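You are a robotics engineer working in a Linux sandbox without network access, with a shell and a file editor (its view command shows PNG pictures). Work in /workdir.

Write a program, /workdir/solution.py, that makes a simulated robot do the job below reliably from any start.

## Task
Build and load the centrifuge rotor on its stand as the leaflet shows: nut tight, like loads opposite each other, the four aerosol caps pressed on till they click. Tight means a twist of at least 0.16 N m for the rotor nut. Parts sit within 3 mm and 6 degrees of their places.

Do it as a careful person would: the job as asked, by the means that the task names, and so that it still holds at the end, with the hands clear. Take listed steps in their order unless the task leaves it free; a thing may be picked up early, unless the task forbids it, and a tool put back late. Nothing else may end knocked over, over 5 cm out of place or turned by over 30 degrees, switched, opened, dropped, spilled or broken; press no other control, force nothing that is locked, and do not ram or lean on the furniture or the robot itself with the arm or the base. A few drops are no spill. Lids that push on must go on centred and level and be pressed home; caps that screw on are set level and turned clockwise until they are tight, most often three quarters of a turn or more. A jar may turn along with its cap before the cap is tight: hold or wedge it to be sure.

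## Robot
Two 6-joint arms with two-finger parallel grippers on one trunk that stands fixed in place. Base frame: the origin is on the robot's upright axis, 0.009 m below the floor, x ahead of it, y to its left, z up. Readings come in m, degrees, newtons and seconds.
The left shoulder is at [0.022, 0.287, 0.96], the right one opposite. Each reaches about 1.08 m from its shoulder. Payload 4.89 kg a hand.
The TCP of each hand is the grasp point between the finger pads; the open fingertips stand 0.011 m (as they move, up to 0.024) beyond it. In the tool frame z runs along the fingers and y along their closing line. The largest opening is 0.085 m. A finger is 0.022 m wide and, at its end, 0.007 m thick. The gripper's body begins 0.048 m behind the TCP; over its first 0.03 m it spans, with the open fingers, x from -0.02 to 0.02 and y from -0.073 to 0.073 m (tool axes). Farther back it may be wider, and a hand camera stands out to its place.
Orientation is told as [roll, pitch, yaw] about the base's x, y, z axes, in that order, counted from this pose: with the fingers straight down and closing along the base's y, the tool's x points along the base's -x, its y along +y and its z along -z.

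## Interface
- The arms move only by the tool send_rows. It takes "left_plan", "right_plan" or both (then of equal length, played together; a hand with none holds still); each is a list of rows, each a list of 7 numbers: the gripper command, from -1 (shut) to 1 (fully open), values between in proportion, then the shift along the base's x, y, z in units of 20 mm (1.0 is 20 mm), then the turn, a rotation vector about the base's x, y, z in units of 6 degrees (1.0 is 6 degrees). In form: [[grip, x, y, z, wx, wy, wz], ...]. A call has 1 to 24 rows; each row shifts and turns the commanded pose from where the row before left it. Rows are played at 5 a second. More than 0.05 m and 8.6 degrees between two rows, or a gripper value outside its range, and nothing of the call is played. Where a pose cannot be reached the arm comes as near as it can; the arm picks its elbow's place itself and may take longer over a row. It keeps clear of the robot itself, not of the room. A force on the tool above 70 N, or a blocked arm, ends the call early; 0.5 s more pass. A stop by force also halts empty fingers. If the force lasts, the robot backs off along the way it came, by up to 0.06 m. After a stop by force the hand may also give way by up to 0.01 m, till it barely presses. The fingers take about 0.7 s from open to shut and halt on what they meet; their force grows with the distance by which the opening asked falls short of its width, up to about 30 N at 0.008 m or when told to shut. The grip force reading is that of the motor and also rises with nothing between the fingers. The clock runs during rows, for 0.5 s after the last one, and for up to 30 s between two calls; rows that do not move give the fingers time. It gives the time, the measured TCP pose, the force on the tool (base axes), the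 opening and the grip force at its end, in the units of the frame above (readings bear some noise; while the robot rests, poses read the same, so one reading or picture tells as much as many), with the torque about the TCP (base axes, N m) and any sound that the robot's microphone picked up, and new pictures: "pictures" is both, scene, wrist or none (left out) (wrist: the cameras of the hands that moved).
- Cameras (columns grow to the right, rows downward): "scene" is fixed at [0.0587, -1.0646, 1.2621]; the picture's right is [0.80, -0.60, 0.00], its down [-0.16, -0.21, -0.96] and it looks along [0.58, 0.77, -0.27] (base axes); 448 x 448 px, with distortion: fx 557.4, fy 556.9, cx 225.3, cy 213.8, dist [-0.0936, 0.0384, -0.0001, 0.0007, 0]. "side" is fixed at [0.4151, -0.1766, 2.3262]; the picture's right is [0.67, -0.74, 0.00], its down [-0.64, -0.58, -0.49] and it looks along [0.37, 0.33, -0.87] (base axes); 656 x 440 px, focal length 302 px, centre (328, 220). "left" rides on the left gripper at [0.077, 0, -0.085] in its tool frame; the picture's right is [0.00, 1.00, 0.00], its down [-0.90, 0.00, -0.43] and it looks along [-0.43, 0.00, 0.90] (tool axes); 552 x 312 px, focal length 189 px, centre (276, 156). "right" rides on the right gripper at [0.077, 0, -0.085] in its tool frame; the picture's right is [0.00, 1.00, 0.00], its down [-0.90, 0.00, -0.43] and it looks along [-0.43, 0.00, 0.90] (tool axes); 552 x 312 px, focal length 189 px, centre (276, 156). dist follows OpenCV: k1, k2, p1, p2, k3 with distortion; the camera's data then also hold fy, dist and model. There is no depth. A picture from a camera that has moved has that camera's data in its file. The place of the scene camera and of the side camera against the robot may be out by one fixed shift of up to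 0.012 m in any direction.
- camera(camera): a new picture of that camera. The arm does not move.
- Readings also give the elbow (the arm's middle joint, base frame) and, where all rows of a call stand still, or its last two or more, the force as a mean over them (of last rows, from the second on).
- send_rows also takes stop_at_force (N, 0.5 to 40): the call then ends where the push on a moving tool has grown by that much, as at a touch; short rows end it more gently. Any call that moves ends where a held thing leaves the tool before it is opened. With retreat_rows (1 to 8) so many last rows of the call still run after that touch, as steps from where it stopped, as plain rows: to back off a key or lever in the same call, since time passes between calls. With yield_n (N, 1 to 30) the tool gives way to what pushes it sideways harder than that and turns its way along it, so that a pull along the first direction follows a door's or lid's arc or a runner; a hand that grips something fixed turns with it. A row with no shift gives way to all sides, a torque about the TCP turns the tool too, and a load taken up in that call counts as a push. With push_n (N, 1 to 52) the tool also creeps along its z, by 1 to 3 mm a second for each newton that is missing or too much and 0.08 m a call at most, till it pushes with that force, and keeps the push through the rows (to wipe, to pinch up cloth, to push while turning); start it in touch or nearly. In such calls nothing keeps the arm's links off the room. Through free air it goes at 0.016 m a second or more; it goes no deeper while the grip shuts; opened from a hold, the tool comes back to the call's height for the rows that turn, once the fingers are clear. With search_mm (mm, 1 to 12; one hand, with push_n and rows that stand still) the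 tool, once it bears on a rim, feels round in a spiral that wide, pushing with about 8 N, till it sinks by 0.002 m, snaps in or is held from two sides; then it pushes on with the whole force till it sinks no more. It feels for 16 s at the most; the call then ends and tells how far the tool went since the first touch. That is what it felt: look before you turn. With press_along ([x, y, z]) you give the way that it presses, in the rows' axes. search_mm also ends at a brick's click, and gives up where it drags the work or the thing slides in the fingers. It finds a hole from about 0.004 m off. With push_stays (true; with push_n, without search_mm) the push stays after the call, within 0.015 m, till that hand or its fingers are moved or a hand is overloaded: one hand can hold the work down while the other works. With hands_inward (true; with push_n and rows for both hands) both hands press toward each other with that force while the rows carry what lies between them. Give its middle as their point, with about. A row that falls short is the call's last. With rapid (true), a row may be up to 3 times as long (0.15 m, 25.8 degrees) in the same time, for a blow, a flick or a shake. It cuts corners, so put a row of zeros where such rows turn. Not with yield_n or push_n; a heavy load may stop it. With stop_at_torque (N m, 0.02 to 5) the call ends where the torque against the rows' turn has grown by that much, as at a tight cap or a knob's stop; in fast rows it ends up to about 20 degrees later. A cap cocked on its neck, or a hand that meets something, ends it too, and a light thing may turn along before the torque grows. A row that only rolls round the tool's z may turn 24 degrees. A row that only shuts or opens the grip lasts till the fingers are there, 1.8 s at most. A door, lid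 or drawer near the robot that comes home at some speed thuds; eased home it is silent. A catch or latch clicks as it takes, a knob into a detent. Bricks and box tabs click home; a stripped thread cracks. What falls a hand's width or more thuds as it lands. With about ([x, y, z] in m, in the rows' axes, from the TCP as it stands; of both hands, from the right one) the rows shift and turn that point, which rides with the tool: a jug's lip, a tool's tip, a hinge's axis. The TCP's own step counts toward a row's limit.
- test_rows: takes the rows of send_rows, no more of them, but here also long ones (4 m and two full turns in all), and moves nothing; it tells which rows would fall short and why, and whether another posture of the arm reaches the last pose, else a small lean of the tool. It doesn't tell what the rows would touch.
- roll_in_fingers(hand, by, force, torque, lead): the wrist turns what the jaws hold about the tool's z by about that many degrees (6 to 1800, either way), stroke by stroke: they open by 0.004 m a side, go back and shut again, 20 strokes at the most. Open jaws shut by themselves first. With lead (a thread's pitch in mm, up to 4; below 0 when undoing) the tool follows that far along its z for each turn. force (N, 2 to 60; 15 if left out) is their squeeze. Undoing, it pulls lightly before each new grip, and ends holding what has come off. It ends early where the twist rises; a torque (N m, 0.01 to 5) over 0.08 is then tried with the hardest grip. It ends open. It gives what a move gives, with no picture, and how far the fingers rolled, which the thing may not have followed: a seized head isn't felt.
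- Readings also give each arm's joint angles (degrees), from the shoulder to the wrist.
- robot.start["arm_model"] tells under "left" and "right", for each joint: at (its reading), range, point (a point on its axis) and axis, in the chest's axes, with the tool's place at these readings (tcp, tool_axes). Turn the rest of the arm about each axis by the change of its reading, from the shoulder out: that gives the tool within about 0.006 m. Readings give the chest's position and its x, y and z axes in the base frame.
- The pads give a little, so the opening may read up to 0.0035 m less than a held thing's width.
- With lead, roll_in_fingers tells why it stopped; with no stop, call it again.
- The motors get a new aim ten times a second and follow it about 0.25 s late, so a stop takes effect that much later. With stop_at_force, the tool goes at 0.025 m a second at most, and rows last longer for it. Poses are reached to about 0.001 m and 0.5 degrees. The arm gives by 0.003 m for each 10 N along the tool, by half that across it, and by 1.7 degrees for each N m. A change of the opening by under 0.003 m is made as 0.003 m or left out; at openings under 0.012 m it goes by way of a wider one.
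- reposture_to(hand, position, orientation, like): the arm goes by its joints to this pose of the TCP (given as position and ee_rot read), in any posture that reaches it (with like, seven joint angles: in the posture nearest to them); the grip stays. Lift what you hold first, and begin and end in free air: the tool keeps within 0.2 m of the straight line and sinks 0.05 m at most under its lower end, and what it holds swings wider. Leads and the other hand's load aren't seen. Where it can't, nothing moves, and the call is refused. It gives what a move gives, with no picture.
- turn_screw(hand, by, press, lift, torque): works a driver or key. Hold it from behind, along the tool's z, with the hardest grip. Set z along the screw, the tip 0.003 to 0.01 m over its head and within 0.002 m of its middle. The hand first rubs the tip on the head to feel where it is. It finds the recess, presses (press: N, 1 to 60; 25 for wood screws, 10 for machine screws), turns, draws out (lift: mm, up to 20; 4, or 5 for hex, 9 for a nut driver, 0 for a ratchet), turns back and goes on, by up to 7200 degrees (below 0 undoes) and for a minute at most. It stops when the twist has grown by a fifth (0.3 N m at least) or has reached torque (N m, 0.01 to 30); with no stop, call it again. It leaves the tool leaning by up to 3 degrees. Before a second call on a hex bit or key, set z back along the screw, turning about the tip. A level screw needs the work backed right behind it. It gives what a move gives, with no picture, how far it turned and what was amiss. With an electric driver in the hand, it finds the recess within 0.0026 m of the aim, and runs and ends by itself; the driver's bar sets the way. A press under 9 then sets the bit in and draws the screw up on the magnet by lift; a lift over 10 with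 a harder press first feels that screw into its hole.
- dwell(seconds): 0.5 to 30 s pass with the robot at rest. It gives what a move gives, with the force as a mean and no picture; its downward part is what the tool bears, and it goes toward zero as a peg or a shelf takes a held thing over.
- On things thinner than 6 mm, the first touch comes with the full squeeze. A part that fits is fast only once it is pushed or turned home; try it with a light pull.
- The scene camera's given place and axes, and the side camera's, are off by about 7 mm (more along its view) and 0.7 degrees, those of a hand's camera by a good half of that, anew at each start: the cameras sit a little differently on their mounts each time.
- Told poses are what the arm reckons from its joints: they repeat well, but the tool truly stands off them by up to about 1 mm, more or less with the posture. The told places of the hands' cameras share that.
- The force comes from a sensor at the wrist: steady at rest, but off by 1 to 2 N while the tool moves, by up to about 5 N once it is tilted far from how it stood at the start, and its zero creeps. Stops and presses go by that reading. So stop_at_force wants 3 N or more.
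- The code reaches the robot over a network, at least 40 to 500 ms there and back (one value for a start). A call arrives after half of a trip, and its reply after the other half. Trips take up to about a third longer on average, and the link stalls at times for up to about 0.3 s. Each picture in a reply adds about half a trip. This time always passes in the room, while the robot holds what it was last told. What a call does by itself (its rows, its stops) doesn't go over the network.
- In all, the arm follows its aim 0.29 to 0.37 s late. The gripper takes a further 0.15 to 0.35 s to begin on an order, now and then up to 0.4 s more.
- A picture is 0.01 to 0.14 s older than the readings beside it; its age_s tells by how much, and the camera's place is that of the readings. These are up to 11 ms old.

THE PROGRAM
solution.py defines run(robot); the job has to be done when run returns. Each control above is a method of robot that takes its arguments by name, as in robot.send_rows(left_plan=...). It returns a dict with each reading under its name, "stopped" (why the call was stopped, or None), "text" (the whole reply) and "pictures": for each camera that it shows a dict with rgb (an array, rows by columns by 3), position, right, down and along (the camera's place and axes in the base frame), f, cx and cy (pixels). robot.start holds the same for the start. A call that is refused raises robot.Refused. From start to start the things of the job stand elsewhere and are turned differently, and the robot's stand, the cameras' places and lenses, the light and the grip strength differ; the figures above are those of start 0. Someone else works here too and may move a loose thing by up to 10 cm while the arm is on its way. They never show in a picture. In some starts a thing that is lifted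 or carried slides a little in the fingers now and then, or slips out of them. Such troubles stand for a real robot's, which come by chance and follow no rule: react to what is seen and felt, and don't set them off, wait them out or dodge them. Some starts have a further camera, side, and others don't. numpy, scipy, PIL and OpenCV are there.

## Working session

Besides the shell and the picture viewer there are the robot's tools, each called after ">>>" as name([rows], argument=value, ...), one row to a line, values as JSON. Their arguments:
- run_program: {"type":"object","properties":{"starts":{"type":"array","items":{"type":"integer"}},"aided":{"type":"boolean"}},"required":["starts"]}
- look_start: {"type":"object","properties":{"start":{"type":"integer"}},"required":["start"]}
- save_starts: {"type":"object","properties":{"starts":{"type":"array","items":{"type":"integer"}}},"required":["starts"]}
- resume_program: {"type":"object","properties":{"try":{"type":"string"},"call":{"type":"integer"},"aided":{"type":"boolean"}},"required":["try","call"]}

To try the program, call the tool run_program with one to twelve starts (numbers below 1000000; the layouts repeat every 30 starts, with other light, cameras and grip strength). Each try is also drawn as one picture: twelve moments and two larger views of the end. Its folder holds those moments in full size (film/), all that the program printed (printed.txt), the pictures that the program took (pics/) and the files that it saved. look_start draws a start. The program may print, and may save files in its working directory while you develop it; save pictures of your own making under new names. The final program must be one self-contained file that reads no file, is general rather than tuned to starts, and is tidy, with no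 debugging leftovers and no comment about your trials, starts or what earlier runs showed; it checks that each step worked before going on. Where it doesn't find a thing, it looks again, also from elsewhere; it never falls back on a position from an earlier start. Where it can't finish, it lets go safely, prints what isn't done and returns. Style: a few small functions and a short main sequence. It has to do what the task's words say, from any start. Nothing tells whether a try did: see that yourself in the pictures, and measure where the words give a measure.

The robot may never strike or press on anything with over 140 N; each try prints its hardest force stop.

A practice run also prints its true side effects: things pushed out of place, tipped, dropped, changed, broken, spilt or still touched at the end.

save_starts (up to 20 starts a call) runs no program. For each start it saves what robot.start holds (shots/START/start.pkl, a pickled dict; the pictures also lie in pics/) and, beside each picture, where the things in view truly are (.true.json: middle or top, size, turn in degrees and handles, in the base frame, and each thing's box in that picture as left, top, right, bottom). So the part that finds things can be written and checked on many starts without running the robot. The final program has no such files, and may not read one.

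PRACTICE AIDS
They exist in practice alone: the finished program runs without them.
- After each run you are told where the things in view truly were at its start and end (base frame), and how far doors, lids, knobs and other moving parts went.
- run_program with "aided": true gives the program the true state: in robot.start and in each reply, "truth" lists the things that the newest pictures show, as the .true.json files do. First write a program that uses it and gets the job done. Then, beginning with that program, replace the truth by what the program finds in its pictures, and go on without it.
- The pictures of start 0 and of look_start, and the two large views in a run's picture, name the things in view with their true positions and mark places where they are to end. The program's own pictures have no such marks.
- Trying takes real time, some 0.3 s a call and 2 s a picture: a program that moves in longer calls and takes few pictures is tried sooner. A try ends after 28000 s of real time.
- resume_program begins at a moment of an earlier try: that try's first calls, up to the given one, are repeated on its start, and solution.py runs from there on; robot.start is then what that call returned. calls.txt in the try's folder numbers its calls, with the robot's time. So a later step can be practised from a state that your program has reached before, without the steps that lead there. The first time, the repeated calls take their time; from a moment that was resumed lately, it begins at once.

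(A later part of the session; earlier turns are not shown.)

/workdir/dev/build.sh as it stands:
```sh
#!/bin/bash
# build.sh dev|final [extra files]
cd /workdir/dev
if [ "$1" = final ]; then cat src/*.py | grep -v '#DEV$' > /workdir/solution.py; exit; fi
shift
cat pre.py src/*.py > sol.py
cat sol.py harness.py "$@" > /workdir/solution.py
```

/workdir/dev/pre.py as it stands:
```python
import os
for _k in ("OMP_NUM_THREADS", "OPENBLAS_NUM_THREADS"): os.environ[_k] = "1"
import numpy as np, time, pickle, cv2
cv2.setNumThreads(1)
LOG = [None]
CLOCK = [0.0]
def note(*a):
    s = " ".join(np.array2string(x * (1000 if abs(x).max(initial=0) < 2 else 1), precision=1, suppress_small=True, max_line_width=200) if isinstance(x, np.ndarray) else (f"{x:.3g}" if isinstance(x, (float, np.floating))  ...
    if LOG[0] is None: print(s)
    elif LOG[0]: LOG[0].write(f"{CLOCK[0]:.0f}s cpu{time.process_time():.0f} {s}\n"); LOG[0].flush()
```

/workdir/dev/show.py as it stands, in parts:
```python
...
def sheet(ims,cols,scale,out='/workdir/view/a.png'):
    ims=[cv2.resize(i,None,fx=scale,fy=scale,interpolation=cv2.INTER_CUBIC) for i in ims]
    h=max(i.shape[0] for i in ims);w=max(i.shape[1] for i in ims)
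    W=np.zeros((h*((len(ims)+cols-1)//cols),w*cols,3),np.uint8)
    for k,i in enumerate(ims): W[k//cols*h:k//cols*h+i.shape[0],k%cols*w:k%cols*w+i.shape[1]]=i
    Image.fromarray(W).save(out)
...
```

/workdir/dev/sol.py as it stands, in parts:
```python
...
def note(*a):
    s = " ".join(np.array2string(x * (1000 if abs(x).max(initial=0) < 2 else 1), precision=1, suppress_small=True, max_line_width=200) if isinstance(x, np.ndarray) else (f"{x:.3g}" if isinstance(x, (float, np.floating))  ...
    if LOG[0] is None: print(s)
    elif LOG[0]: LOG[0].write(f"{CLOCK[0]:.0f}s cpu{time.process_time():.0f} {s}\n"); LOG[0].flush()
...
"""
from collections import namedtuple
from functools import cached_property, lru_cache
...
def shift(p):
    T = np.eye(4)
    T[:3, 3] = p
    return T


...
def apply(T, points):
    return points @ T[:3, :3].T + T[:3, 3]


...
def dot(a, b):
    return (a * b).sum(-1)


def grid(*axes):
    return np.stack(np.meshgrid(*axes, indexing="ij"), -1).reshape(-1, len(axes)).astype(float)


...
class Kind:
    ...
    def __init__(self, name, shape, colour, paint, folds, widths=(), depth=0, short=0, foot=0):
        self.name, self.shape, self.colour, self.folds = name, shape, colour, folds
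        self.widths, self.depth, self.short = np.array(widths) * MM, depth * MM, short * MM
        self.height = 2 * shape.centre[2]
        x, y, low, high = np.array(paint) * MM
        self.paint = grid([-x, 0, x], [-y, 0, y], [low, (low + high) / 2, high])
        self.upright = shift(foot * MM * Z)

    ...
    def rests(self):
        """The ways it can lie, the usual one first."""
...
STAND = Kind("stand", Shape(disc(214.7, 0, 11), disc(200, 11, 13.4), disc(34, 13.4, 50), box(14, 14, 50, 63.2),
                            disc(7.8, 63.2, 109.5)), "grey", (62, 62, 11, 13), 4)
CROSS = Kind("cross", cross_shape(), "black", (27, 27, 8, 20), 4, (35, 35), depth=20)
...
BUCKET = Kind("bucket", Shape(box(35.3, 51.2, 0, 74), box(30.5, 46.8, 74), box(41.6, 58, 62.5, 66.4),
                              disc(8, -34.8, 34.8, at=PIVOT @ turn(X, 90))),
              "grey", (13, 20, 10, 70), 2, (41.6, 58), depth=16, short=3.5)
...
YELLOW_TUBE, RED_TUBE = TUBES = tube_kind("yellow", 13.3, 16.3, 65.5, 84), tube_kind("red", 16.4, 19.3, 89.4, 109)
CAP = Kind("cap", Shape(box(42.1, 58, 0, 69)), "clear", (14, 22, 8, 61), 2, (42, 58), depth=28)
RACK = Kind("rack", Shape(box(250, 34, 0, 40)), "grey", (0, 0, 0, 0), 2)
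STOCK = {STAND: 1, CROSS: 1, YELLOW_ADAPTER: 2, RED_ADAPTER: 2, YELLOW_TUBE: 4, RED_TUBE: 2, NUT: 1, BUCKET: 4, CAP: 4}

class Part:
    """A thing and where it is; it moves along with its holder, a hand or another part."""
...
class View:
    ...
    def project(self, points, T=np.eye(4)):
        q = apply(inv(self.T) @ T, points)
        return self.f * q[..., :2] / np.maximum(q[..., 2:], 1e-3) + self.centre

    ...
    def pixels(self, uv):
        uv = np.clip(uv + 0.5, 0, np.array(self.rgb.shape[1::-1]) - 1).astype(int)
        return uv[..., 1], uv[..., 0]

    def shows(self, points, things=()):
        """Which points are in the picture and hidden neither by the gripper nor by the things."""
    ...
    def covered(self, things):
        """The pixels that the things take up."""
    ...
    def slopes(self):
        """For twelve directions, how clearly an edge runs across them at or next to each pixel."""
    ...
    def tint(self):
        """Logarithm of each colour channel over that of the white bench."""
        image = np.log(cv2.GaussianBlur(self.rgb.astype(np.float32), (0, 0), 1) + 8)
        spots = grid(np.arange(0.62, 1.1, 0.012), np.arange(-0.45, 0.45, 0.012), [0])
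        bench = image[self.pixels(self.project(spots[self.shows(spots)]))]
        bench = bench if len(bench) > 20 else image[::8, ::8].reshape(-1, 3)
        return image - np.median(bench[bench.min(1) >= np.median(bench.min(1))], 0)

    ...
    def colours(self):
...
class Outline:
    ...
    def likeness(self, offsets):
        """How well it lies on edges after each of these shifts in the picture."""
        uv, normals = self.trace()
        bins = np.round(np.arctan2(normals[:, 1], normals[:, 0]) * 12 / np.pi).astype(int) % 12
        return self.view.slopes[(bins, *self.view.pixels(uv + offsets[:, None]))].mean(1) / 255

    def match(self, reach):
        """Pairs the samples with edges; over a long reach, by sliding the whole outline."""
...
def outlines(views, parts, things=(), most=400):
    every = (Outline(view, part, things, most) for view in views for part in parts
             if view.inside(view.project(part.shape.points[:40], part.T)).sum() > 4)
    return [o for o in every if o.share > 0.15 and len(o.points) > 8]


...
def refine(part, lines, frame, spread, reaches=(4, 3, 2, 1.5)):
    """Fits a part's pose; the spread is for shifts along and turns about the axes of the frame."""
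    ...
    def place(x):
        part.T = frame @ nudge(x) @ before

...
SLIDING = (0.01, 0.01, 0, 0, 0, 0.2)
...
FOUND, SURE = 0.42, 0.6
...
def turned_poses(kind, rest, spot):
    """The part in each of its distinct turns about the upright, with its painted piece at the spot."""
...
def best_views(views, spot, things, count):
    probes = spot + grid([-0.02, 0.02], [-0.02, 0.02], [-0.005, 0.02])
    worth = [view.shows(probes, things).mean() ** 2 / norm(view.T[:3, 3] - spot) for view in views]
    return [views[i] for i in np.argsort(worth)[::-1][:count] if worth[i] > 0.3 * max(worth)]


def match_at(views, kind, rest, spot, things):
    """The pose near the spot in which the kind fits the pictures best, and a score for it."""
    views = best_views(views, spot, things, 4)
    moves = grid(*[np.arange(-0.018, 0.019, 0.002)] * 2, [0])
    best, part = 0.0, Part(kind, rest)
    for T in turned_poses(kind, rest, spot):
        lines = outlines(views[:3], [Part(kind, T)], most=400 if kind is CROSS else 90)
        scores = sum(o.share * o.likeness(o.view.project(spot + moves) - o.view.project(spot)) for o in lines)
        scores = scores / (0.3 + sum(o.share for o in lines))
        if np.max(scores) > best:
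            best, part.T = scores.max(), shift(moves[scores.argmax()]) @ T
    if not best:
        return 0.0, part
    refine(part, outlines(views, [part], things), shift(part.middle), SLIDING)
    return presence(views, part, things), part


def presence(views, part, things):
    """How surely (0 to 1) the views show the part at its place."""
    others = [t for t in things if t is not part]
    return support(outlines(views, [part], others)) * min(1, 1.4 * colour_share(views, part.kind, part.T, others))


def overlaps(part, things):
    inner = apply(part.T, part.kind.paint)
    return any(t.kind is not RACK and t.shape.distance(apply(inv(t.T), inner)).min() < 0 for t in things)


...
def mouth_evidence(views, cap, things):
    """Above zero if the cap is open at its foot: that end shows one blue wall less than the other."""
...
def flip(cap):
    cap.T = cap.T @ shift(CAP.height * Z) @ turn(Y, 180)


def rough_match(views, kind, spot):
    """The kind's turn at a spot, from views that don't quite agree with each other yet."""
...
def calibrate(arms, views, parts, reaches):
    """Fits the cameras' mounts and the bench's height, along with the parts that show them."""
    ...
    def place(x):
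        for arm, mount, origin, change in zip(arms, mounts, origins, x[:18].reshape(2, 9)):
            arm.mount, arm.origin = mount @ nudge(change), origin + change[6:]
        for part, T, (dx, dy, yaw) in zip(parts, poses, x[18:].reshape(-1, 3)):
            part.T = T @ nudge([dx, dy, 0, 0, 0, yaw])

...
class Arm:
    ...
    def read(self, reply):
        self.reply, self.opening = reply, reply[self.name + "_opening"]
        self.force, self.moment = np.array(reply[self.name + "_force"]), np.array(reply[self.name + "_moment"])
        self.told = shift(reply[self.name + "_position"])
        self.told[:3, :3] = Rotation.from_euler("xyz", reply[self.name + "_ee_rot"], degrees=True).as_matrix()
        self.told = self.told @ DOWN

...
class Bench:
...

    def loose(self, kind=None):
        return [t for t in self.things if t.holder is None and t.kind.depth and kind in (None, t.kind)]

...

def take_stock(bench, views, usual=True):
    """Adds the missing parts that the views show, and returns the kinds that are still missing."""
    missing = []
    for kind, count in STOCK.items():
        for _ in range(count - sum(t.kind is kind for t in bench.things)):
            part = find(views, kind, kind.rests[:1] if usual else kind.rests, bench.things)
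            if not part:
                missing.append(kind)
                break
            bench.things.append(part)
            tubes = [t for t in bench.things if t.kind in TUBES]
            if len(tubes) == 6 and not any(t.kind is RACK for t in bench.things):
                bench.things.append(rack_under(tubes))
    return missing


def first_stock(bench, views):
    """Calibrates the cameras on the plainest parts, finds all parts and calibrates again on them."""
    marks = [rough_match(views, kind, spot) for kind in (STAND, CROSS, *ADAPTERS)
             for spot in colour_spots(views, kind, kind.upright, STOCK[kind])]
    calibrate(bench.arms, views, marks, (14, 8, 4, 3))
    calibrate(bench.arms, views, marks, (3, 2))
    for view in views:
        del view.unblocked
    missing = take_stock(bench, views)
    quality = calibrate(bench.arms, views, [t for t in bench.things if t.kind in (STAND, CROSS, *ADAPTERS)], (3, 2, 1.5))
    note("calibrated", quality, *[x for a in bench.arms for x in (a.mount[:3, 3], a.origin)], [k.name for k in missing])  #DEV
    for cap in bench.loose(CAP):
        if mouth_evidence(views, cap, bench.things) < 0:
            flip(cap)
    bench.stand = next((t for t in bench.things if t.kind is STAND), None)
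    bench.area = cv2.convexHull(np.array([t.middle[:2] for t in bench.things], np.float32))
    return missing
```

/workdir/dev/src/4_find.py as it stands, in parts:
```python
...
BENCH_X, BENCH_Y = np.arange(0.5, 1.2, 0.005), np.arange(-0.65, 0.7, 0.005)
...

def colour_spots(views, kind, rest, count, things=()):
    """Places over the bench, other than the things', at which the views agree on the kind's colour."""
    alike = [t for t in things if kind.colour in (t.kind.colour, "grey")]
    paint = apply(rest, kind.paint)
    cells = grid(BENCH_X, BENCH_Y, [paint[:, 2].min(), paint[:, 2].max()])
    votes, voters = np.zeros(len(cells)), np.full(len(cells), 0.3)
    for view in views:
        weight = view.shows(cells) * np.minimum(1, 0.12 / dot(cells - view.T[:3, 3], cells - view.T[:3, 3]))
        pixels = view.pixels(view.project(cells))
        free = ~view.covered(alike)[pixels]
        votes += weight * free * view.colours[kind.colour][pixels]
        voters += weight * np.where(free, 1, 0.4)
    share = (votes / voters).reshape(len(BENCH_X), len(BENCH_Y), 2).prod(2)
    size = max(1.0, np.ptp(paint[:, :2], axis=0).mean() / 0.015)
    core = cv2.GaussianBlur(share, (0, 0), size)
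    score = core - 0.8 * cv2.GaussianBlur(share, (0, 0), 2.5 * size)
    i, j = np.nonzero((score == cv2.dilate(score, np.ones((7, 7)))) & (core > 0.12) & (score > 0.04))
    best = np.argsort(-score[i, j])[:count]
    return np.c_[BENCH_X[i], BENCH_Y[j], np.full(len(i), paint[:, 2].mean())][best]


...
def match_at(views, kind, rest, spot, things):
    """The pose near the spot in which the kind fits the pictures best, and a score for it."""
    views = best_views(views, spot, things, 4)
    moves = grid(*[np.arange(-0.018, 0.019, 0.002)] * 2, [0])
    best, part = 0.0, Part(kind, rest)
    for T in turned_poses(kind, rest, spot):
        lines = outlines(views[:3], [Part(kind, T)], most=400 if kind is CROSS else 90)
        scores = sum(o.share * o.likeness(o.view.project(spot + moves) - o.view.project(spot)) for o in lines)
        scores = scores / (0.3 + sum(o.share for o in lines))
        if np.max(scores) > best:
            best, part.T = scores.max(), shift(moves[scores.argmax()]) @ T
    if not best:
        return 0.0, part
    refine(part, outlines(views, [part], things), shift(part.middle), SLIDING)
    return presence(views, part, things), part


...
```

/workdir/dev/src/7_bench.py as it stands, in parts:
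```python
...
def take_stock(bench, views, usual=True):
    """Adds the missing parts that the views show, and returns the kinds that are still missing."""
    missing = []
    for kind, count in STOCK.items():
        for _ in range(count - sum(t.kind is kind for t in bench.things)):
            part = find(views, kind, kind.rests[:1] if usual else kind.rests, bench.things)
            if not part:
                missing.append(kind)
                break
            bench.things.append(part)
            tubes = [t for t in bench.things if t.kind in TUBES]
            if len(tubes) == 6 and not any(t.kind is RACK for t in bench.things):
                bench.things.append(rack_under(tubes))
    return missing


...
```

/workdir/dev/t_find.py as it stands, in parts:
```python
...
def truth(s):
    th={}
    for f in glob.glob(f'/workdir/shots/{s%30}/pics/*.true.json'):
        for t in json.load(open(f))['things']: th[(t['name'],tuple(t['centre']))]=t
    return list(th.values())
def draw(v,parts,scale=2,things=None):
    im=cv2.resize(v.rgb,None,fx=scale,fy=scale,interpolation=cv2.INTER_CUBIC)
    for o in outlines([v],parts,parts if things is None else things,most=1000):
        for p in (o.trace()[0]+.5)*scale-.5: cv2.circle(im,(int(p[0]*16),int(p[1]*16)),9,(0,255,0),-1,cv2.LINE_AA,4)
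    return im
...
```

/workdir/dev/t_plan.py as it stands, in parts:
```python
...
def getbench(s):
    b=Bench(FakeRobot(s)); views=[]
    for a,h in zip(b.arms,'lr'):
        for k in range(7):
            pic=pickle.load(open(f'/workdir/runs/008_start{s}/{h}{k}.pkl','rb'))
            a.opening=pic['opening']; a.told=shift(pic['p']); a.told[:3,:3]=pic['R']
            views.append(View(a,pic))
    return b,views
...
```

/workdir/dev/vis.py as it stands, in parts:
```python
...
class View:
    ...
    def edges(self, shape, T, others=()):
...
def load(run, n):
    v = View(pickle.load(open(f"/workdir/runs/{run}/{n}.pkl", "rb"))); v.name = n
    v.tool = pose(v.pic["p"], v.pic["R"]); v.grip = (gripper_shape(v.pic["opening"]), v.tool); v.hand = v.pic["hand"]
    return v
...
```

View /workdir/view/a.png

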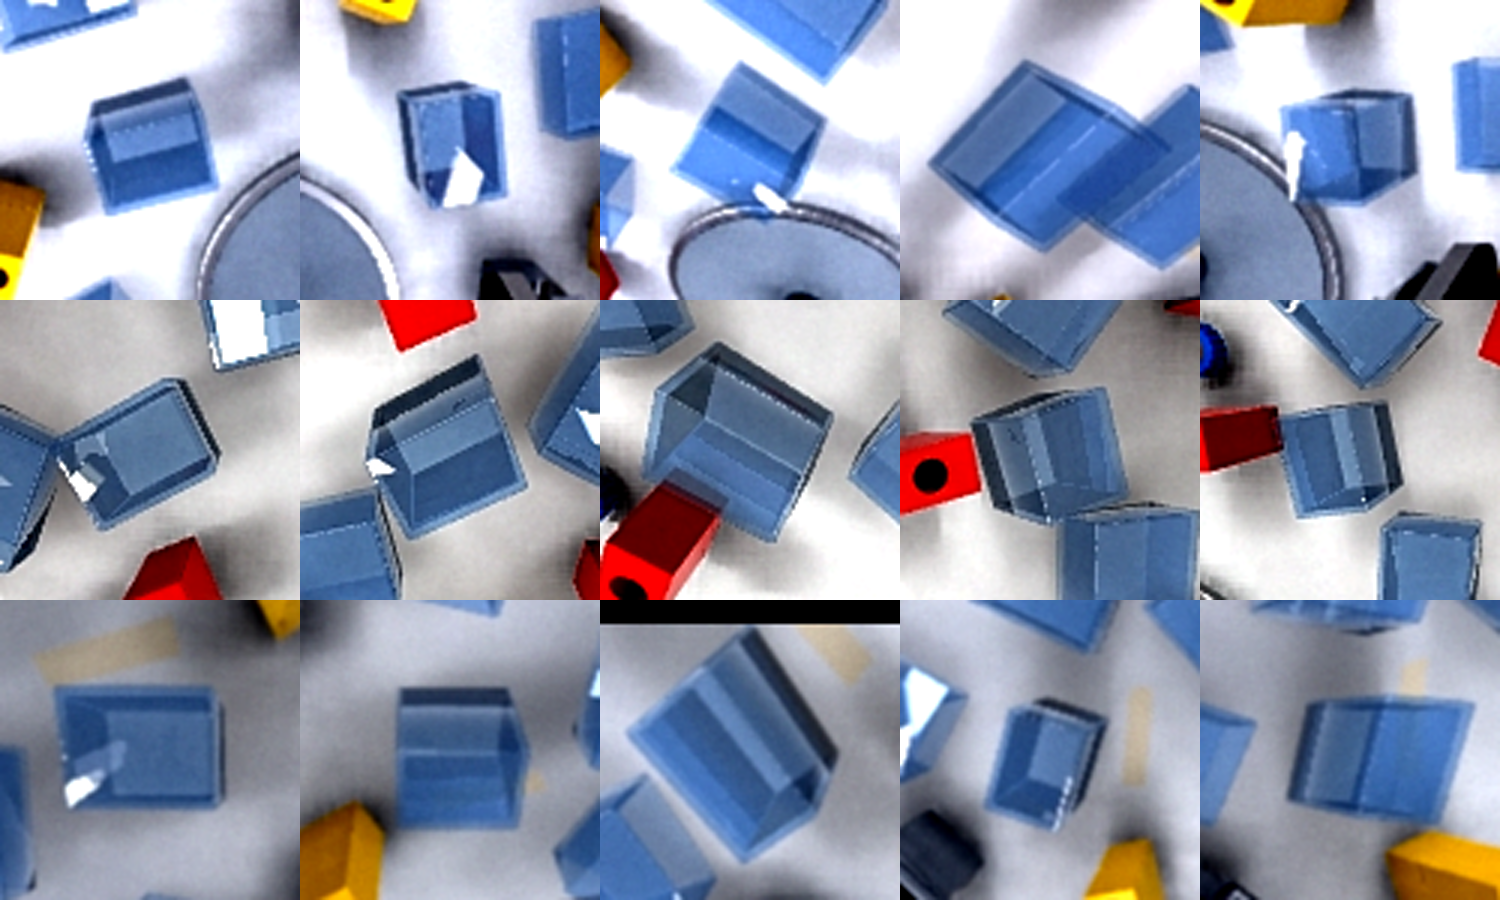

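```bash
cd /workdir/dev; python - <<'E'
import re
def sub(f,a,b):
    s=open(f).read(); assert a in s,(f,a); open(f,'w').write(s.replace(a,b,1))
sub('src/4_find.py','''def colour_spots(views, kind, rest, count, things=()):''','''@lru_cache(1)
def bench_top(views):
    """Which cells of the bench's grid aren't seen to lie beyond its edges."""
    cells = grid(BENCH_X, BENCH_Y, [0])
    votes = sum(view.shows(cells) * np.where(view.tint[view.pixels(view.project(cells))][:, 1] > -0.3, 2, -1)
                for view in views)
    top = cv2.morphologyEx((votes >= 0).astype(np.uint8).reshape(len(BENCH_X), -1), cv2.MORPH_OPEN, np.ones((5, 5)))
    pieces = cv2.findContours(top, cv2.RETR_EXTERNAL, cv2.CHAIN_APPROX_SIMPLE)[0]
    return cv2.fillConvexPoly(top, cv2.convexHull(max(pieces, key=cv2.contourArea)), 1)


def colour_spots(views, kind, rest, count, things=()):''')
sub('src/4_find.py','len(BENCH_Y), 2).prod(2)','len(BENCH_Y), 2).prod(2) * bench_top(tuple(views))')
sub('src/4_find.py','''    moves = grid(*[np.arange(-0.018, 0.019, 0.002)] * 2, [0])
''','''    span = 0.007 + 0.6 * abs(kind.paint[:, :2]).max()
    moves = grid(*[np.arange(-span, span, 0.002)] * 2, [0])
''')
sub('src/7_bench.py','kind.rests[:1] if usual','kind.rests[:2 if kind is CAP else 1] if usual')
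E
./build.sh dev; python t_plan.py 1 3 6 8 9 24; grep -v "^ *$" ../runs/007_start0/printed.txt | cut -c1-220 | tail -30; python - <<'E'
import pickle
s=pickle.load(open('/workdir/shots/0/start.pkl','rb')); print(s['arm_model']['left']['range'], s['arm_model']['right']['range'], list(s.keys()))
E
```

```text
calibrated 0.842 [ 3.3  3.7 -3.8] [ -0.    0.  736.7] [ 1.7 -1.1 -0.4] [  0.   -0.  736.8] ['yellow tube']
1 t 8.5 snd0.73 css0.75 yer0.9 yer0.85 rer0.95 rer0.88 ybe0.65 ybe0.58 ybe0.69 ybe0.58 ybe0.27 ybe0.28 rbe0.76 rbe0.72 nut0.76 bet0.21 bet0.67 bet0.21 bet0.63 bet0.21 bet0.19 bet0.71 bet0.21 bet0.19 bet0.64 cap0.34 cap0.73 cap0.78 cap0.73 cap0.34 cap0.82 cap0.28 cap0.81 cap0.28 [0.21 0.26] [0.11 0.2 ] [0.23 0.19] [0.28 0.15]
  err 1.1 1.5 0.4 0.9 0.2 1.0 0.9 0.8 1.5 0.8 1.1 0.1 0.4 0.7 0.4
calibrated 0.828 [-1.1  3.3  2. ] [ -0.1  -0.  745.5] [4.7 0.4 2.2] [  0.1   0.  745.9] ['bucket']
3 t 7.9 snd0.15 snd0.79 css0.73 yer0.96 yer0.91 rer0.89 rer0.89 ybe0.68 ybe0.67 ybe0.72 ybe0.67 rbe0.61 rbe0.65 nut0.81 bet0.71 bet0.79 bet0.27 bet0.15 bet0.16 bet0.17 bet0.16 bet0.17 bet0.19 bet0.18 bet0.15 bet0.18 cap0.77 cap0.42 cap0.78 cap0.41 cap0.78 cap0.38 cap0.76 cap0.53 [0.3  0.18] [0.28 0.21] [0.28 0.21] [0.1  0.29]
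  err 0.5 0.3 0.7 0.7 0.8 0.7 0.6 0.2 0.7 0.6 0.2 0.7 0.5 0.5
calibrated 0.873 [5.2 0.9 7.2] [  0.1  -0.1 730.5] [1.2 1.1 4.9] [ -0.1   0.1 730.1] []
6 t 8.4 snd0.86 css0.74 yer0.88 yer0.95 rer0.92 rer0.88 ybe0.72 ybe0.67 ybe0.7 ybe0.67 rbe0.69 rbe0.76 nut0.82 bet0.16 bet0.75 bet0.16 bet0.14 bet0.76 bet0.16 bet0.14 bet0.79 bet0.16 bet0.14 bet0.26 bet0.74 cap0.83 cap0.35 cap0.81 cap0.82 cap0.81 cap0.36 cap0.76 cap0.36 [0.22 0.15] [0.21 0.28] [0.09 0.22] [0.2  0.27]
  err 0.2 0.4 0.4 0.5 0.5 0.9 0.5 0.2 0.3 0.4 0.5 0.5 0.7 0.8 0.6 1.0
calibrated 0.79 [-0.4 -3.5 12. ] [  0.2  -0.1 737.1] [-1.3  1.1  3.5] [ -0.2   0.1 737.5] ['yellow tube']
8 t 8.0 snd0.76 css0.74 yer0.82 yer0.79 rer0.75 rer0.82 ybe0.64 ybe0.7 ybe0.62 ybe0.34 rbe0.66 rbe0.6 nut0.77 bet0.62 bet0.6 bet0.63 bet0.11 bet0.14 bet0.19 bet0.61 cap0.65 cap0.73 cap0.65 cap0.3 cap0.65 cap0.23 cap0.59 cap0.32 [0.19 0.26] [0.22 0.2 ] [0.28 0.18] [0.13 0.29]
  err 0.5 0.3 0.3 0.7 0.2 1.2 0.7 0.7 0.1 0.8 0.5 0.2 0.6 0.6 0.4
calibrated 0.774 [ 2.4  1.6 -7. ] [  0.1  -0.1 741.9] [ 0.6  1.2 -8.6] [ -0.1   0.1 739.1] ['stand', 'bucket']
9 t 11.5 snd0.05 snd0.33 snd0.07 snd0.06 snd0.11 snd0.08 snd0.15 snd0.07 snd0.14 snd0.11 css0.71 yer0.87 yer0.82 rer0.76 rer0.8 ybe0.62 ybe0.65 ybe0.69 ybe0.69 rbe0.65 rbe0.61 nut0.75 bet0.58 bet0.19 bet0.41 bet0.23 bet0.16 bet0.15 bet0.1 bet0.52 bet0.37 bet0.14 bet0.19 bet0.41 bet0.16 bet0.52 bet0.15 bet0.37 bet0.1 bet0.14 bet0.15 bet0.14 bet0.61 bet0.19 bet0.16 bet0.15 bet0.1 bet0.14 bet0.15 bet0.14 bet0.18 bet0.2 bet0.11 cap0.57 cap0.64 cap0.28 cap0.57 cap0.51 cap0.64 cap0.28 cap0.57 cap0.51 cap0.07 cap0.28 cap0.13 cap0.51 cap0.07 cap0.13 [0.16 0.3 ] [0.11 0.33] [0.26 0.21] [0.04 0.18]
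  err 1.0 1.0 0.7 0.1 0.5 0.5 0.5 0.5 0.6 0.5 0.4 0.7 1.4 1.0
calibrated 0.873 [3.3 2.1 5.2] [  0.3  -0.3 730.2] [ 3.7 -0.   3.3] [ -0.3   0.3 729.9] []
24 t 8.1 snd0.77 css0.65 yer0.91 yer0.88 rer0.92 rer0.92 ybe0.66 ybe0.88 ybe0.65 ybe0.81 rbe0.74 rbe0.81 nut0.75 bet0.76 bet0.7 bet0.71 bet0.15 bet0.14 bet0.16 bet0.16 bet0.13 bet0.13 bet0.12 bet0.14 bet0.68 cap0.75 cap0.32 cap0.73 cap0.32 cap0.68 cap0.26 cap0.72 cap0.33 [0.17 0.18] [0.24 0.15] [0.28 0.17] [0.23 0.13]
  err 0.6 1.0 0.8 0.6 0.5 0.9 0.8 0.1 0.7 1.0 0.4 0.7 0.3 0.6 0.6 0.8
x.3 5.6 [ 536.8 -360.5 1064.9] [0.1, -0.1, 0.0]
x.3 6.9 [ 536.8 -360.5 1064.9] [0.1, -0.1, 0.0]
x.3 7.9 [ 537.8 -361.  1064.9] [0.1, -0.1, 0.0]
x.3 9.0 [ 537.8 -361.  1064.9] [0.1, -0.1, 0.0]
y.5 10.0 [ 538.5 -360.2 1065.1] [0.1, -0.1, 0.0]
y.5 11.0 [ 537.7 -359.6 1065. ] [0.1, -0.1, 0.0]
y.5 12.0 [ 537.7 -359.6 1065. ] [0.1, -0.1, 0.0]
y.5 13.1 [ 538.3 -358.8 1065. ] [0.1, -0.1, 0.0]
y.5 14.1 [ 537.3 -358.1 1064.9] [0.1, -0.1, 0.0]
y.5 15.1 [ 538.  -357.3 1065.1] [0.1, -0.1, 0.0]
y-.5 16.1 [ 537.3 -358.  1065.1] [0.1, -0.1, 0.0]
y-.5 17.1 [ 538.3 -358.8 1065.1] [0.1, -0.1, 0.0]
y-.5 18.2 [ 538.3 -358.8 1065.1] [0.1, -0.1, 0.0]
y-.5 19.2 [ 537.8 -359.5 1065. ] [0.1, -0.1, 0.0]
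y-.5 20.3 [ 537.8 -359.4 1065. ] [0.1, -0.1, 0.0]
y-.5 21.3 [ 537.8 -360.9 1065.3] [0.1, -0.1, 0.0]
p.2 22.3 [ 537.7 -360.8 1065.3] [0.1, -0.1, 0.0]
p.2 23.3 [ 537.7 -360.9 1065.3] [0.1, -0.1, 0.0]
p.2 24.4 [ 537.8 -360.8 1065.2] [0.0, 0.6, 0.0]
p.2 25.4 [ 537.8 -360.8 1065.3] [0.0, 0.6, 0.0]
p.2 26.4 [ 537.9 -360.8 1065.3] [0.0, 0.6, 0.0]
z-2 27.4 [ 538.1 -360.6 1063.3] [0.0, 0.6, 0.0]
z-2 28.5 [ 538.  -360.8 1061.3] [0.0, 0.6, 0.0]
z-2 29.5 [ 537.9 -360.6 1059.4] [0.0, 0.6, 0.0]
z-2 30.5 [ 537.9 -360.7 1057. ] [0.0, 0.6, 0.0]
z-10 31.6 [ 537.9 -360.8 1047.2] [0.0, 0.6, 0.0]
z-10 32.6 [ 537.9 -360.7 1036.9] [0.0, 0.6, 0.0]
z-10 33.6 [ 537.7 -360.7 1027.1] [0.0, 0.6, 0.0]
23.832523107528687
/workdir/runs/007_start0 True 2
[[-170.0, 170.0], [-95.0, 112.0], [0.0, 0.0], [2.0, 164.0], [-66.0, 273.0], [-170.0, 170.0], [-175.0, 175.0]] [[-170.0, 170.0], [-95.0, 112.0], [0.0, 0.0], [2.0, 164.0], [-66.0, 273.0], [-170.0, 170.0], [-175.0, 175.0]] ['stopped', 'text', 'time', 'left_position', 'left_ee_rot', 'left_force', 'left_moment', 'left_opening', 'left_grasp_force', 'left_joint angles', 'left_elbow', 'right_position', 'right_ee_rot', 'right_force', 'right_moment', 'right_opening', 'right_grasp_force', 'right_joint angles', 'right_elbow', 'chest position', 'chest axes', 'pictures', 'arm_model']
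```

```bash
cd /workdir/dev; cat > t7.py <<'E'
from t_plan import *
b,views=getbench(9)
marks = [rough_match(views, kind, spot) for kind in (STAND, CROSS, *ADAPTERS) for spot in colour_spots(views, kind, kind.upright, STOCK[kind])]
for m in marks: note(m.kind.name,m.middle)
ims=[draw(views[i],marks,1.4) for i in (5,6)]
sp=colour_spots(views,STAND,STAND.upright,3); note(sp)
sc,p=match_at(views,STAND,STAND.upright,sp[1],[]); note(sc,p.middle)
ims+=[draw(v,[p],1.4) for v in best_views(views,sp[1],[],2)]
b,views=getbench(3); sol.note=lambda *a:None
first_stock(b,views); ims+=[draw(views[2],b.things,1.4), cv2.resize(np.dstack([bench_top(tuple(views))*255]*3),None,fx=2.5,fy=2.5)]
note(colour_spots(views,BUCKET,BUCKET.upright,10,b.things))
sheet(ims,2,1)
E
python t7.py
```

```text
stand [905.  125.   54.8]
cross [ 975. -170.   23.]
yellow adapter [915.  375.   41.5]
yellow adapter [795.  440.   41.5]
red adapter [815.  305.   41.5]
red adapter [855.  510.   41.5]
[[ 905.  125.   12.]
 [ 975. -170.   12.]
 [ 600.   95.   12.]]
0.0952 [ 943.5 -206.3   54.8]
[[1075.  540.   40.]
 [ 635.  130.   40.]
 [ 650.  -15.   40.]
 [ 645.   30.   40.]
 [ 660. -115.   40.]
 [ 655.  -60.   40.]
 [ 640.   70.   40.]
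 [ 625.  210.   40.]
 [ 670. -195.   40.]
 [ 675. -250.   40.]]
```

View /workdir/view/a.png

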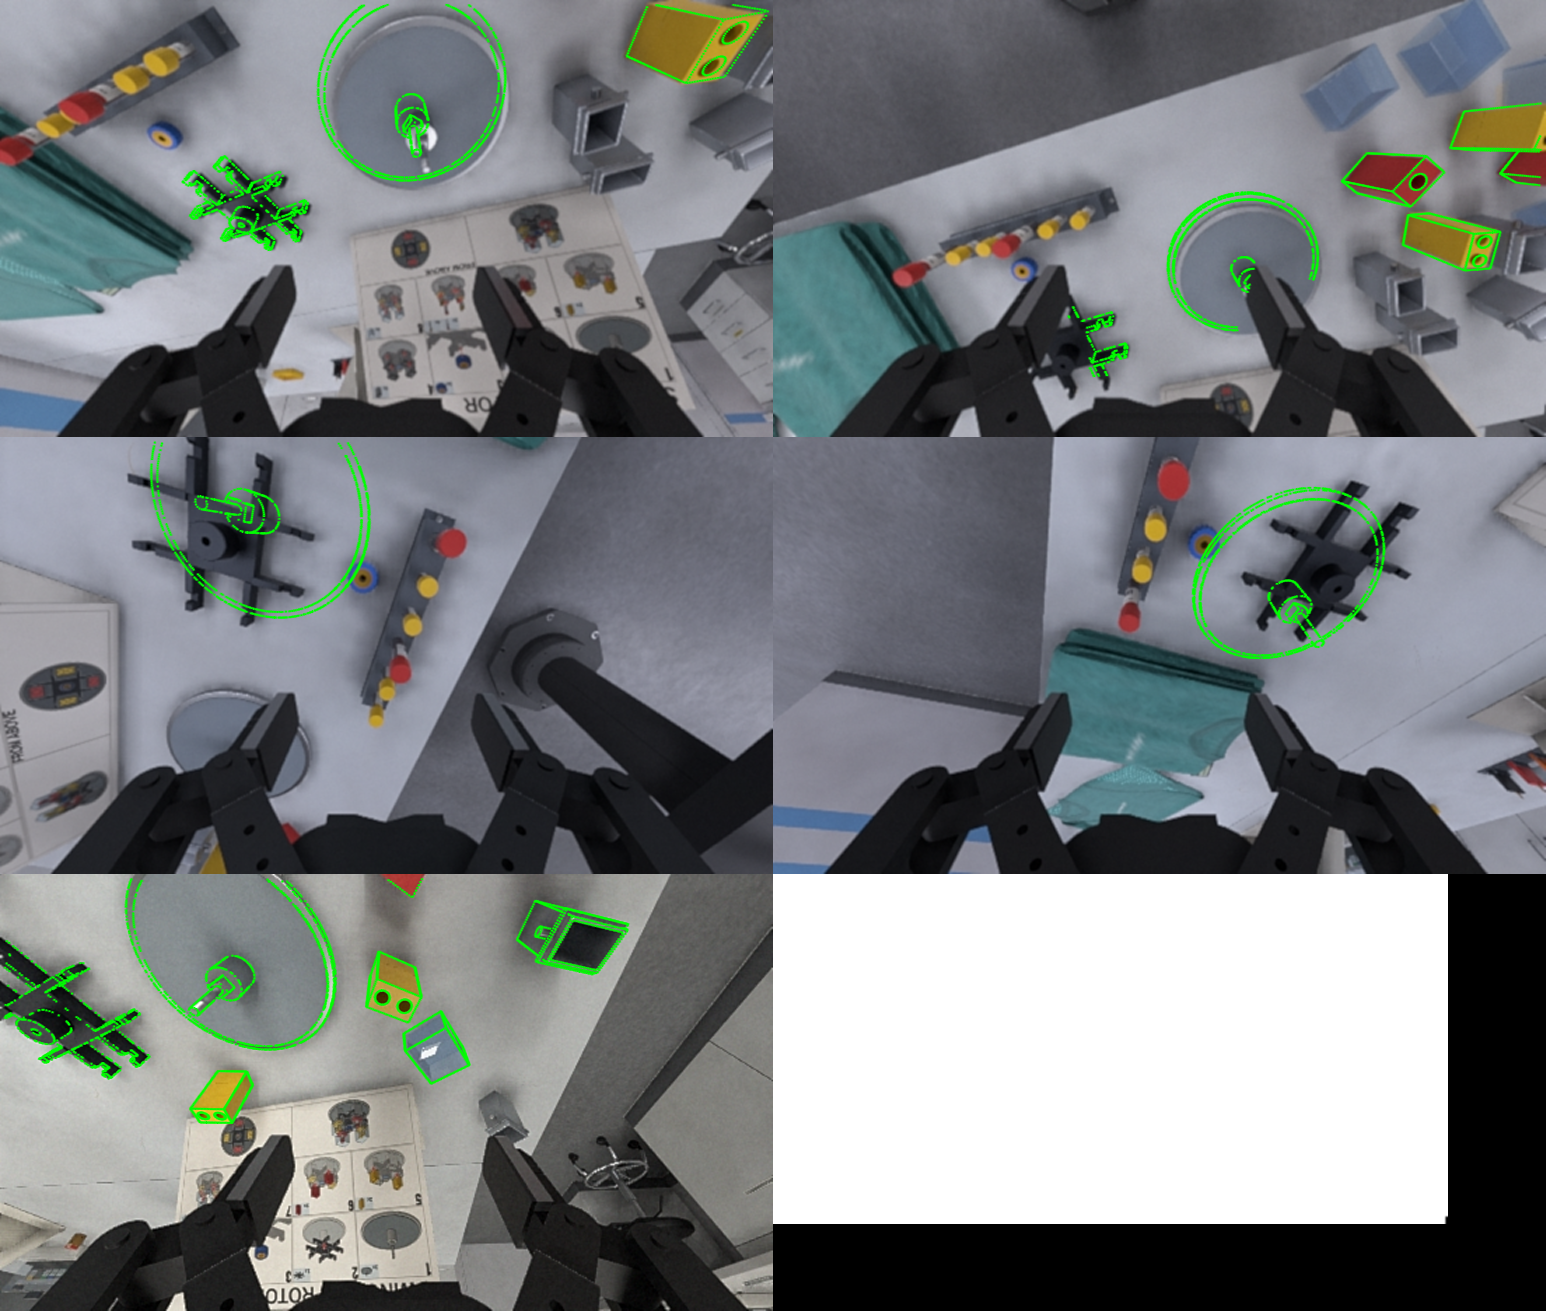

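```bash
cd /workdir/dev; cat > ed.py <<'E'
import re
def sub(f,a,b):
    import glob
    f=glob.glob(f'/workdir/dev/src/{f}*')[0] if not '/' in f else f
    s=open(f).read(); assert s.count(a)==1,(f,s.count(a),a); open(f,'w').write(s.replace(a,b,1))
def put(name,code):
    """replace a top-level def/class (with decorators) wherever it is"""
    import glob
    for f in glob.glob('/workdir/dev/src/*.py'):
        s=open(f).read()
        m=re.search(r'^(@.*\n)*(def|class) %s\b.*\n(?:(?:[ ].*)?\n)*'%name,s,re.M)
        if m:
            code=code.strip('\n')
            open(f,'w').write(s[:m.start()]+(code+'\n\n\n' if code else '')+s[m.end():]); return
    raise KeyError(name)
E
python - <<'E'
from ed import *
put('bench_top','''
@lru_cache(1)
def bench_top(views):
    """The cells of the grid that are seen to lie within the bench's edges."""
    cells = grid(BENCH_X, BENCH_Y, [0])
    votes = sum(view.shows(cells) * np.where(view.tint[view.pixels(view.project(cells))][:, 1] > -0.3, 2, -1)
                for view in views)
    top = cv2.morphologyEx((votes > 0).astype(np.uint8).reshape(len(BENCH_X), -1), cv2.MORPH_OPEN, np.ones((3, 3)))
    return cv2.fillConvexPoly(top, cv2.convexHull(cv2.findNonZero(top)), 1) if top.any() else 1
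''')
put('colour_spots','''
def colour_spots(views, kind, rest, count, things=()):
    """Places over the bench, other than the things', at which the views agree on the kind's colour."""
    alike = [t for t in things if kind.colour in (t.kind.colour, "grey")]
    paint = apply(rest, kind.paint)
    cells = grid(BENCH_X, BENCH_Y, [paint[:, 2].min(), paint[:, 2].max()])
    votes, voters = np.zeros(len(cells)), np.full(len(cells), 0.3)
    for view in views:
        weight = view.shows(cells) * np.minimum(1, 0.12 / dot(cells - view.T[:3, 3], cells - view.T[:3, 3]))
        pixels = view.pixels(view.project(cells))
        free = ~view.covered(alike)[pixels]
        votes += weight * free * view.colours[kind.colour][pixels]
        voters += weight * np.where(free, 1, 0.4)
    share = (votes / voters).reshape(len(BENCH_X), len(BENCH_Y), 2).prod(2) * bench_top(tuple(views))
    size = max(1.0, np.ptp(paint[:, :2], axis=0).mean() / 0.015)
    score = cv2.GaussianBlur(share, (0, 0), size) - 0.8 * cv2.GaussianBlur(share, (0, 0), size + 3)
    spots = []
    while len(spots) < count and score.max() > 0.03:
        i, j = np.unravel_index(score.argmax(), score.shape)
        spots.append(np.array([BENCH_X[i], BENCH_Y[j], paint[:, 2].mean()]))
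        distance = np.hypot(BENCH_X[:, None] - BENCH_X[i], BENCH_Y - BENCH_Y[j])
        score *= np.interp(distance / kind.span, [1.3, 1.4, 3], [0, 0.6, 1])
    return spots
''')
put('match_at','''
def match_at(views, kind, rest, spot, things):
    """The pose near the spot in which the kind fits the pictures best, and a score for it."""
    views = best_views(views, spot, things, 4)
    moves = grid(*[np.arange(-kind.span, kind.span, 0.002)] * 2, [0])
    best, part = 0.0, Part(kind, rest)
    for T in turned_poses(kind, rest, spot):
        lines = outlines(views[:3], [Part(kind, T)], most=400 if kind is CROSS else 90)
        scores = sum(o.share * o.likeness(o.view.project(spot + moves) - o.view.project(spot)) for o in lines)
        scores = scores / (0.3 + sum(o.share for o in lines))
        if np.max(scores) > best:
            best, part.T = scores.max(), shift(moves[scores.argmax()]) @ T
    if not best:
        return 0.0, part
    refine(part, outlines(views, [part], things), shift(part.middle), SLIDING, (7, 4, 3, 2, 1.5))
    return presence(views, part, things), part
''')
put('find','''
def find(views, kind, rests, things, count, tries):
    """Up to so many parts of this kind that the views show besides the known things."""
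    found, doubtful = [], []
    places = [(rank, rest, spot) for rest in rests
              for rank, spot in enumerate(colour_spots(views, kind, rest, tries, things))]
    for _, rest, spot in sorted(places, key=lambda place: place[0]):
        if len(found) < count and all(p.shape.distance(apply(inv(p.T), spot)) > 0.005 for p in found):
            score, part = match_at(views, kind, rest, spot, things + found)
            note("match", kind.name, round(score, 2), part.middle)  #DEV
            if score > SURE and not overlaps(part, things + found):
                found.append(part)
            elif score > FOUND:
                doubtful.append((score, part))
    for _, part in sorted(doubtful, key=lambda match: -match[0]):
        if len(found) < count and not overlaps(part, things + found):
            found.append(part)
    return found
''')
put('take_stock','''
def take_stock(bench, views, anyhow=False):
    """Adds the missing parts that the views show, lying as usual or anyhow."""
    for tries in (8, 20):
        for kind, count in bench.missing().items():
            rests = kind.rests if anyhow else kind.rests[:2 if kind is CAP else 1]
            for part in find(views, kind, rests, bench.things, count, tries):
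                bench.things.append(part)
                if kind is CAP and mouth_evidence(views, part, bench.things) < 0:
                    flip(part)
''')
put('first_stock','''
def first_stock(bench, views):
    """Calibrates the cameras on the plainest parts, finds all parts and calibrates again on them."""
    plain = (STAND, CROSS, *ADAPTERS)
    marks = [rough_match(views, kind, spot) for kind in plain
             for spot in colour_spots(views, kind, kind.upright, STOCK[kind])]
    for reaches in ((14, 14), (8, 4, 3), (3, 2)):
        calibrate(bench.arms, views, marks, reaches)
    for view in views:
        del view.unblocked
    take_stock(bench, views)
    quality = calibrate(bench.arms, views, [t for t in bench.things if t.kind in plain], (3, 2, 1.5))
    note("calibrated", quality, *[x for a in bench.arms for x in (a.mount[:3, 3], a.origin)], [k.name for k in bench.missing()])  #DEV
    return quality > SURE
''')
sub('7_','''    def loose(self''','''    def missing(self):
        return Counter(STOCK) - Counter(t.kind for t in self.things)

    def loose(self''')
sub('1_','import namedtuple','import Counter, namedtuple')
sub('2_','''        self.upright =''','''        self.span = 0.007 + 0.6 * y
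        self.upright =''')
sub('2_','YELLOW_TUBE: 4, RED_TUBE: 2','RED_TUBE: 2, YELLOW_TUBE: 4')
E
./build.sh dev; python t_plan.py 1 3 6 8 9 24
```

```text
calibrated 0.842 [ 3.3  3.7 -3.8] [ -0.    0.  736.7] [ 1.8 -1.2 -0.3] [  0.   -0.  736.7] []
1 t 6.8 snd0.14 snd0.74 css0.75 yer0.9 yer0.85 rer0.94 rer0.88 rbe0.67 rbe0.69 ybe0.68 ybe0.67 ybe0.7 ybe0.36 ybe0.69 nut0.72 bet0.67 bet0.62 bet0.71 bet0.28 bet0.19 bet0.18 bet0.14 bet0.16 cap0.34 cap0.78 cap0.73 cap0.82 cap0.8 [0.21 0.26] [0.11 0.2 ] [0.23 0.19] [0.27 0.15] bet0.21 bet0.28 bet0.65
  err 1.0 1.4 0.4 0.9 0.2 1.0 0.9 1.2 1.0 1.0 1.4 0.9 0.2 0.4 0.7 0.3
calibrated 0.83 [-1.2  3.3  2.1] [ -0.1  -0.  745.4] [4.7 0.4 2.1] [  0.1   0.  746.1] ['bucket']
3 t 7.6 snd0.18 snd0.81 css0.72 yer0.96 yer0.9 rer0.89 rer0.89 rbe0.61 rbe0.6 ybe0.72 ybe0.75 ybe0.73 ybe0.77 nut0.81 bet0.71 bet0.79 bet0.27 bet0.16 bet0.17 bet0.15 bet0.16 bet0.2 cap0.77 cap0.44 cap0.78 cap0.78 cap0.53 cap0.76 [0.3  0.18] [0.28 0.21] [0.28 0.21] [0.1  0.29] bet0.27 bet0.16 bet0.17 bet0.15 bet0.16 bet0.2 bet0.18 bet0.14 bet0.17 bet0.17 bet0.12 bet0.16 bet0.12 bet0.84 bet0.17 bet0.28 bet0.21 bet0.1 bet0.17 bet0.19
  err 0.6 0.3 0.7 0.7 0.8 0.7 0.2 0.7 0.5 0.2 0.6 0.6 0.5 0.5 1.1
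calibrated 0.873 [5.3 0.9 7.2] [  0.2  -0.1 730.4] [1.2 1.1 4.9] [ -0.2   0.1 730.2] []
6 t 5.8 snd0.14 snd0.85 css0.74 yer0.88 yer0.94 rer0.92 rer0.89 rbe0.7 rbe0.6 ybe0.74 ybe0.67 ybe0.75 ybe0.72 nut0.82 bet0.75 bet0.75 bet0.79 bet0.32 bet0.74 cap0.83 cap0.81 cap0.82 cap0.76 [0.22 0.16] [0.09 0.22] [0.21 0.27] [0.2  0.27]
  err 0.1 0.4 0.4 0.5 0.5 0.9 0.3 0.6 0.5 0.1 0.3 0.5 0.6 0.8 0.6 0.9
calibrated 0.788 [-0.4 -3.3 12. ] [  0.1  -0.1 737.2] [-1.3  1.1  3.5] [ -0.1   0.1 737.4] []
8 t 6.0 snd0.19 snd0.74 css0.74 yer0.82 yer0.79 rer0.75 rer0.82 rbe0.59 rbe0.6 rbe0.6 rbe0.6 ybe0.65 ybe0.68 ybe0.72 ybe0.74 nut0.77 bet0.63 bet0.6 bet0.62 bet0.12 bet0.22 bet0.15 bet0.62 cap0.64 cap0.73 cap0.65 cap0.59 cap0.32 cap0.59 cap0.27 [0.23 0.2 ] [0.19 0.26] [0.28 0.18] [0.13 0.3 ]
  err 0.4 0.4 0.3 0.6 0.2 1.2 0.4 0.5 0.7 0.5 0.6 0.4 0.3 0.8 0.9 0.5
calibrated 0.744 [ 2.1  0.8 -6.7] [  0.1  -0.1 741.4] [ 0.6  0.9 -8.4] [ -0.1   0.1 738.8] ['bucket']
9 t 8.3 snd0.04 snd0.62 css0.71 yer0.85 yer0.82 rer0.76 rer0.82 rbe0.63 rbe0.57 rbe0.05 rbe0.0 rbe0.0 rbe0.03 ybe0.63 ybe0.75 ybe0.72 ybe0.71 nut0.75 bet0.57 bet0.19 bet0.61 bet0.15 bet0.11 bet0.2 bet0.14 bet0.15 cap0.55 cap0.28 cap0.59 cap0.28 cap0.51 cap0.28 cap0.64 cap0.13 cap0.55 cap0.19 cap0.59 cap0.28 cap0.07 cap0.28 cap0.55 cap0.1 [0.11 0.33] [0.16 0.3 ] [0.26 0.21] [0.04 0.18] bet0.15 bet0.11 bet0.09 bet0.14 bet0.15 bet0.18 bet0.14 bet0.15 bet0.11 bet0.15 bet0.54 bet0.09 bet0.21 bet0.09 bet0.18 bet0.06 bet0.1 bet0.14 bet0.15 bet0.19
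  err 0.7 1.0 0.7 0.7 0.2 0.2 0.4 0.4 0.3 0.5 0.5 0.4 0.8 0.9 1.1
calibrated 0.874 [3.3 2.1 5.3] [  0.3  -0.3 730.2] [ 3.7 -0.   3.3] [ -0.3   0.3 729.9] []
24 t 5.4 snd0.79 css0.65 yer0.91 yer0.89 rer0.93 rer0.92 rbe0.67 rbe0.71 ybe0.67 ybe0.88 ybe0.65 ybe0.8 nut0.75 bet0.76 bet0.7 bet0.71 bet0.15 bet0.68 cap0.73 cap0.33 cap0.68 cap0.72 cap0.75 [0.24 0.15] [0.28 0.18] [0.23 0.13] [0.17 0.18]
  err 0.7 1.1 0.8 0.7 0.4 0.9 0.4 0.8 0.8 0.1 0.7 1.0 0.3 0.6 0.6 0.8
```

```bash
cd /workdir/dev; cat > t7.py <<'E'
from t_plan import *
ims=[]
for s in (3,9,1):
    b,views=getbench(s); 
    for a in b.arms: a.origin=np.array([0,0,truth(s)[0]['foot_top_z'][0]])
    ims.append(np.dstack([bench_top(tuple(views))*255]*3))
    for z in (0.074,):
        cells=grid(BENCH_X,BENCH_Y,[z]); W=0.01;V=0; E=0
        for v in views:
            w=v.shows(cells)*np.minimum(1,0.12/dot(cells-v.T[:3,3],cells-v.T[:3,3]))**2; px=v.pixels(v.project(cells)); W=W+w; V=V+w*v.tint[px][:,1]; E=E+w*v.slopes.max(0)[px]
        for m in (np.clip(220+V/W*130,0,255),np.clip(E/W*1.5,0,255)):
            im=np.dstack([m.reshape(len(BENCH_X),-1).astype(np.uint8)]*3)
            for t in truth(s):
                if 'bucket' in t['name']: im[round((t['centre'][0]-.5)/.005),round((t['centre'][1]+.65)/.005)]=(255,0,0)
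            ims.append(im)
sheet(ims,3,2)
E
python t7.py
```

```text
(no output)
```

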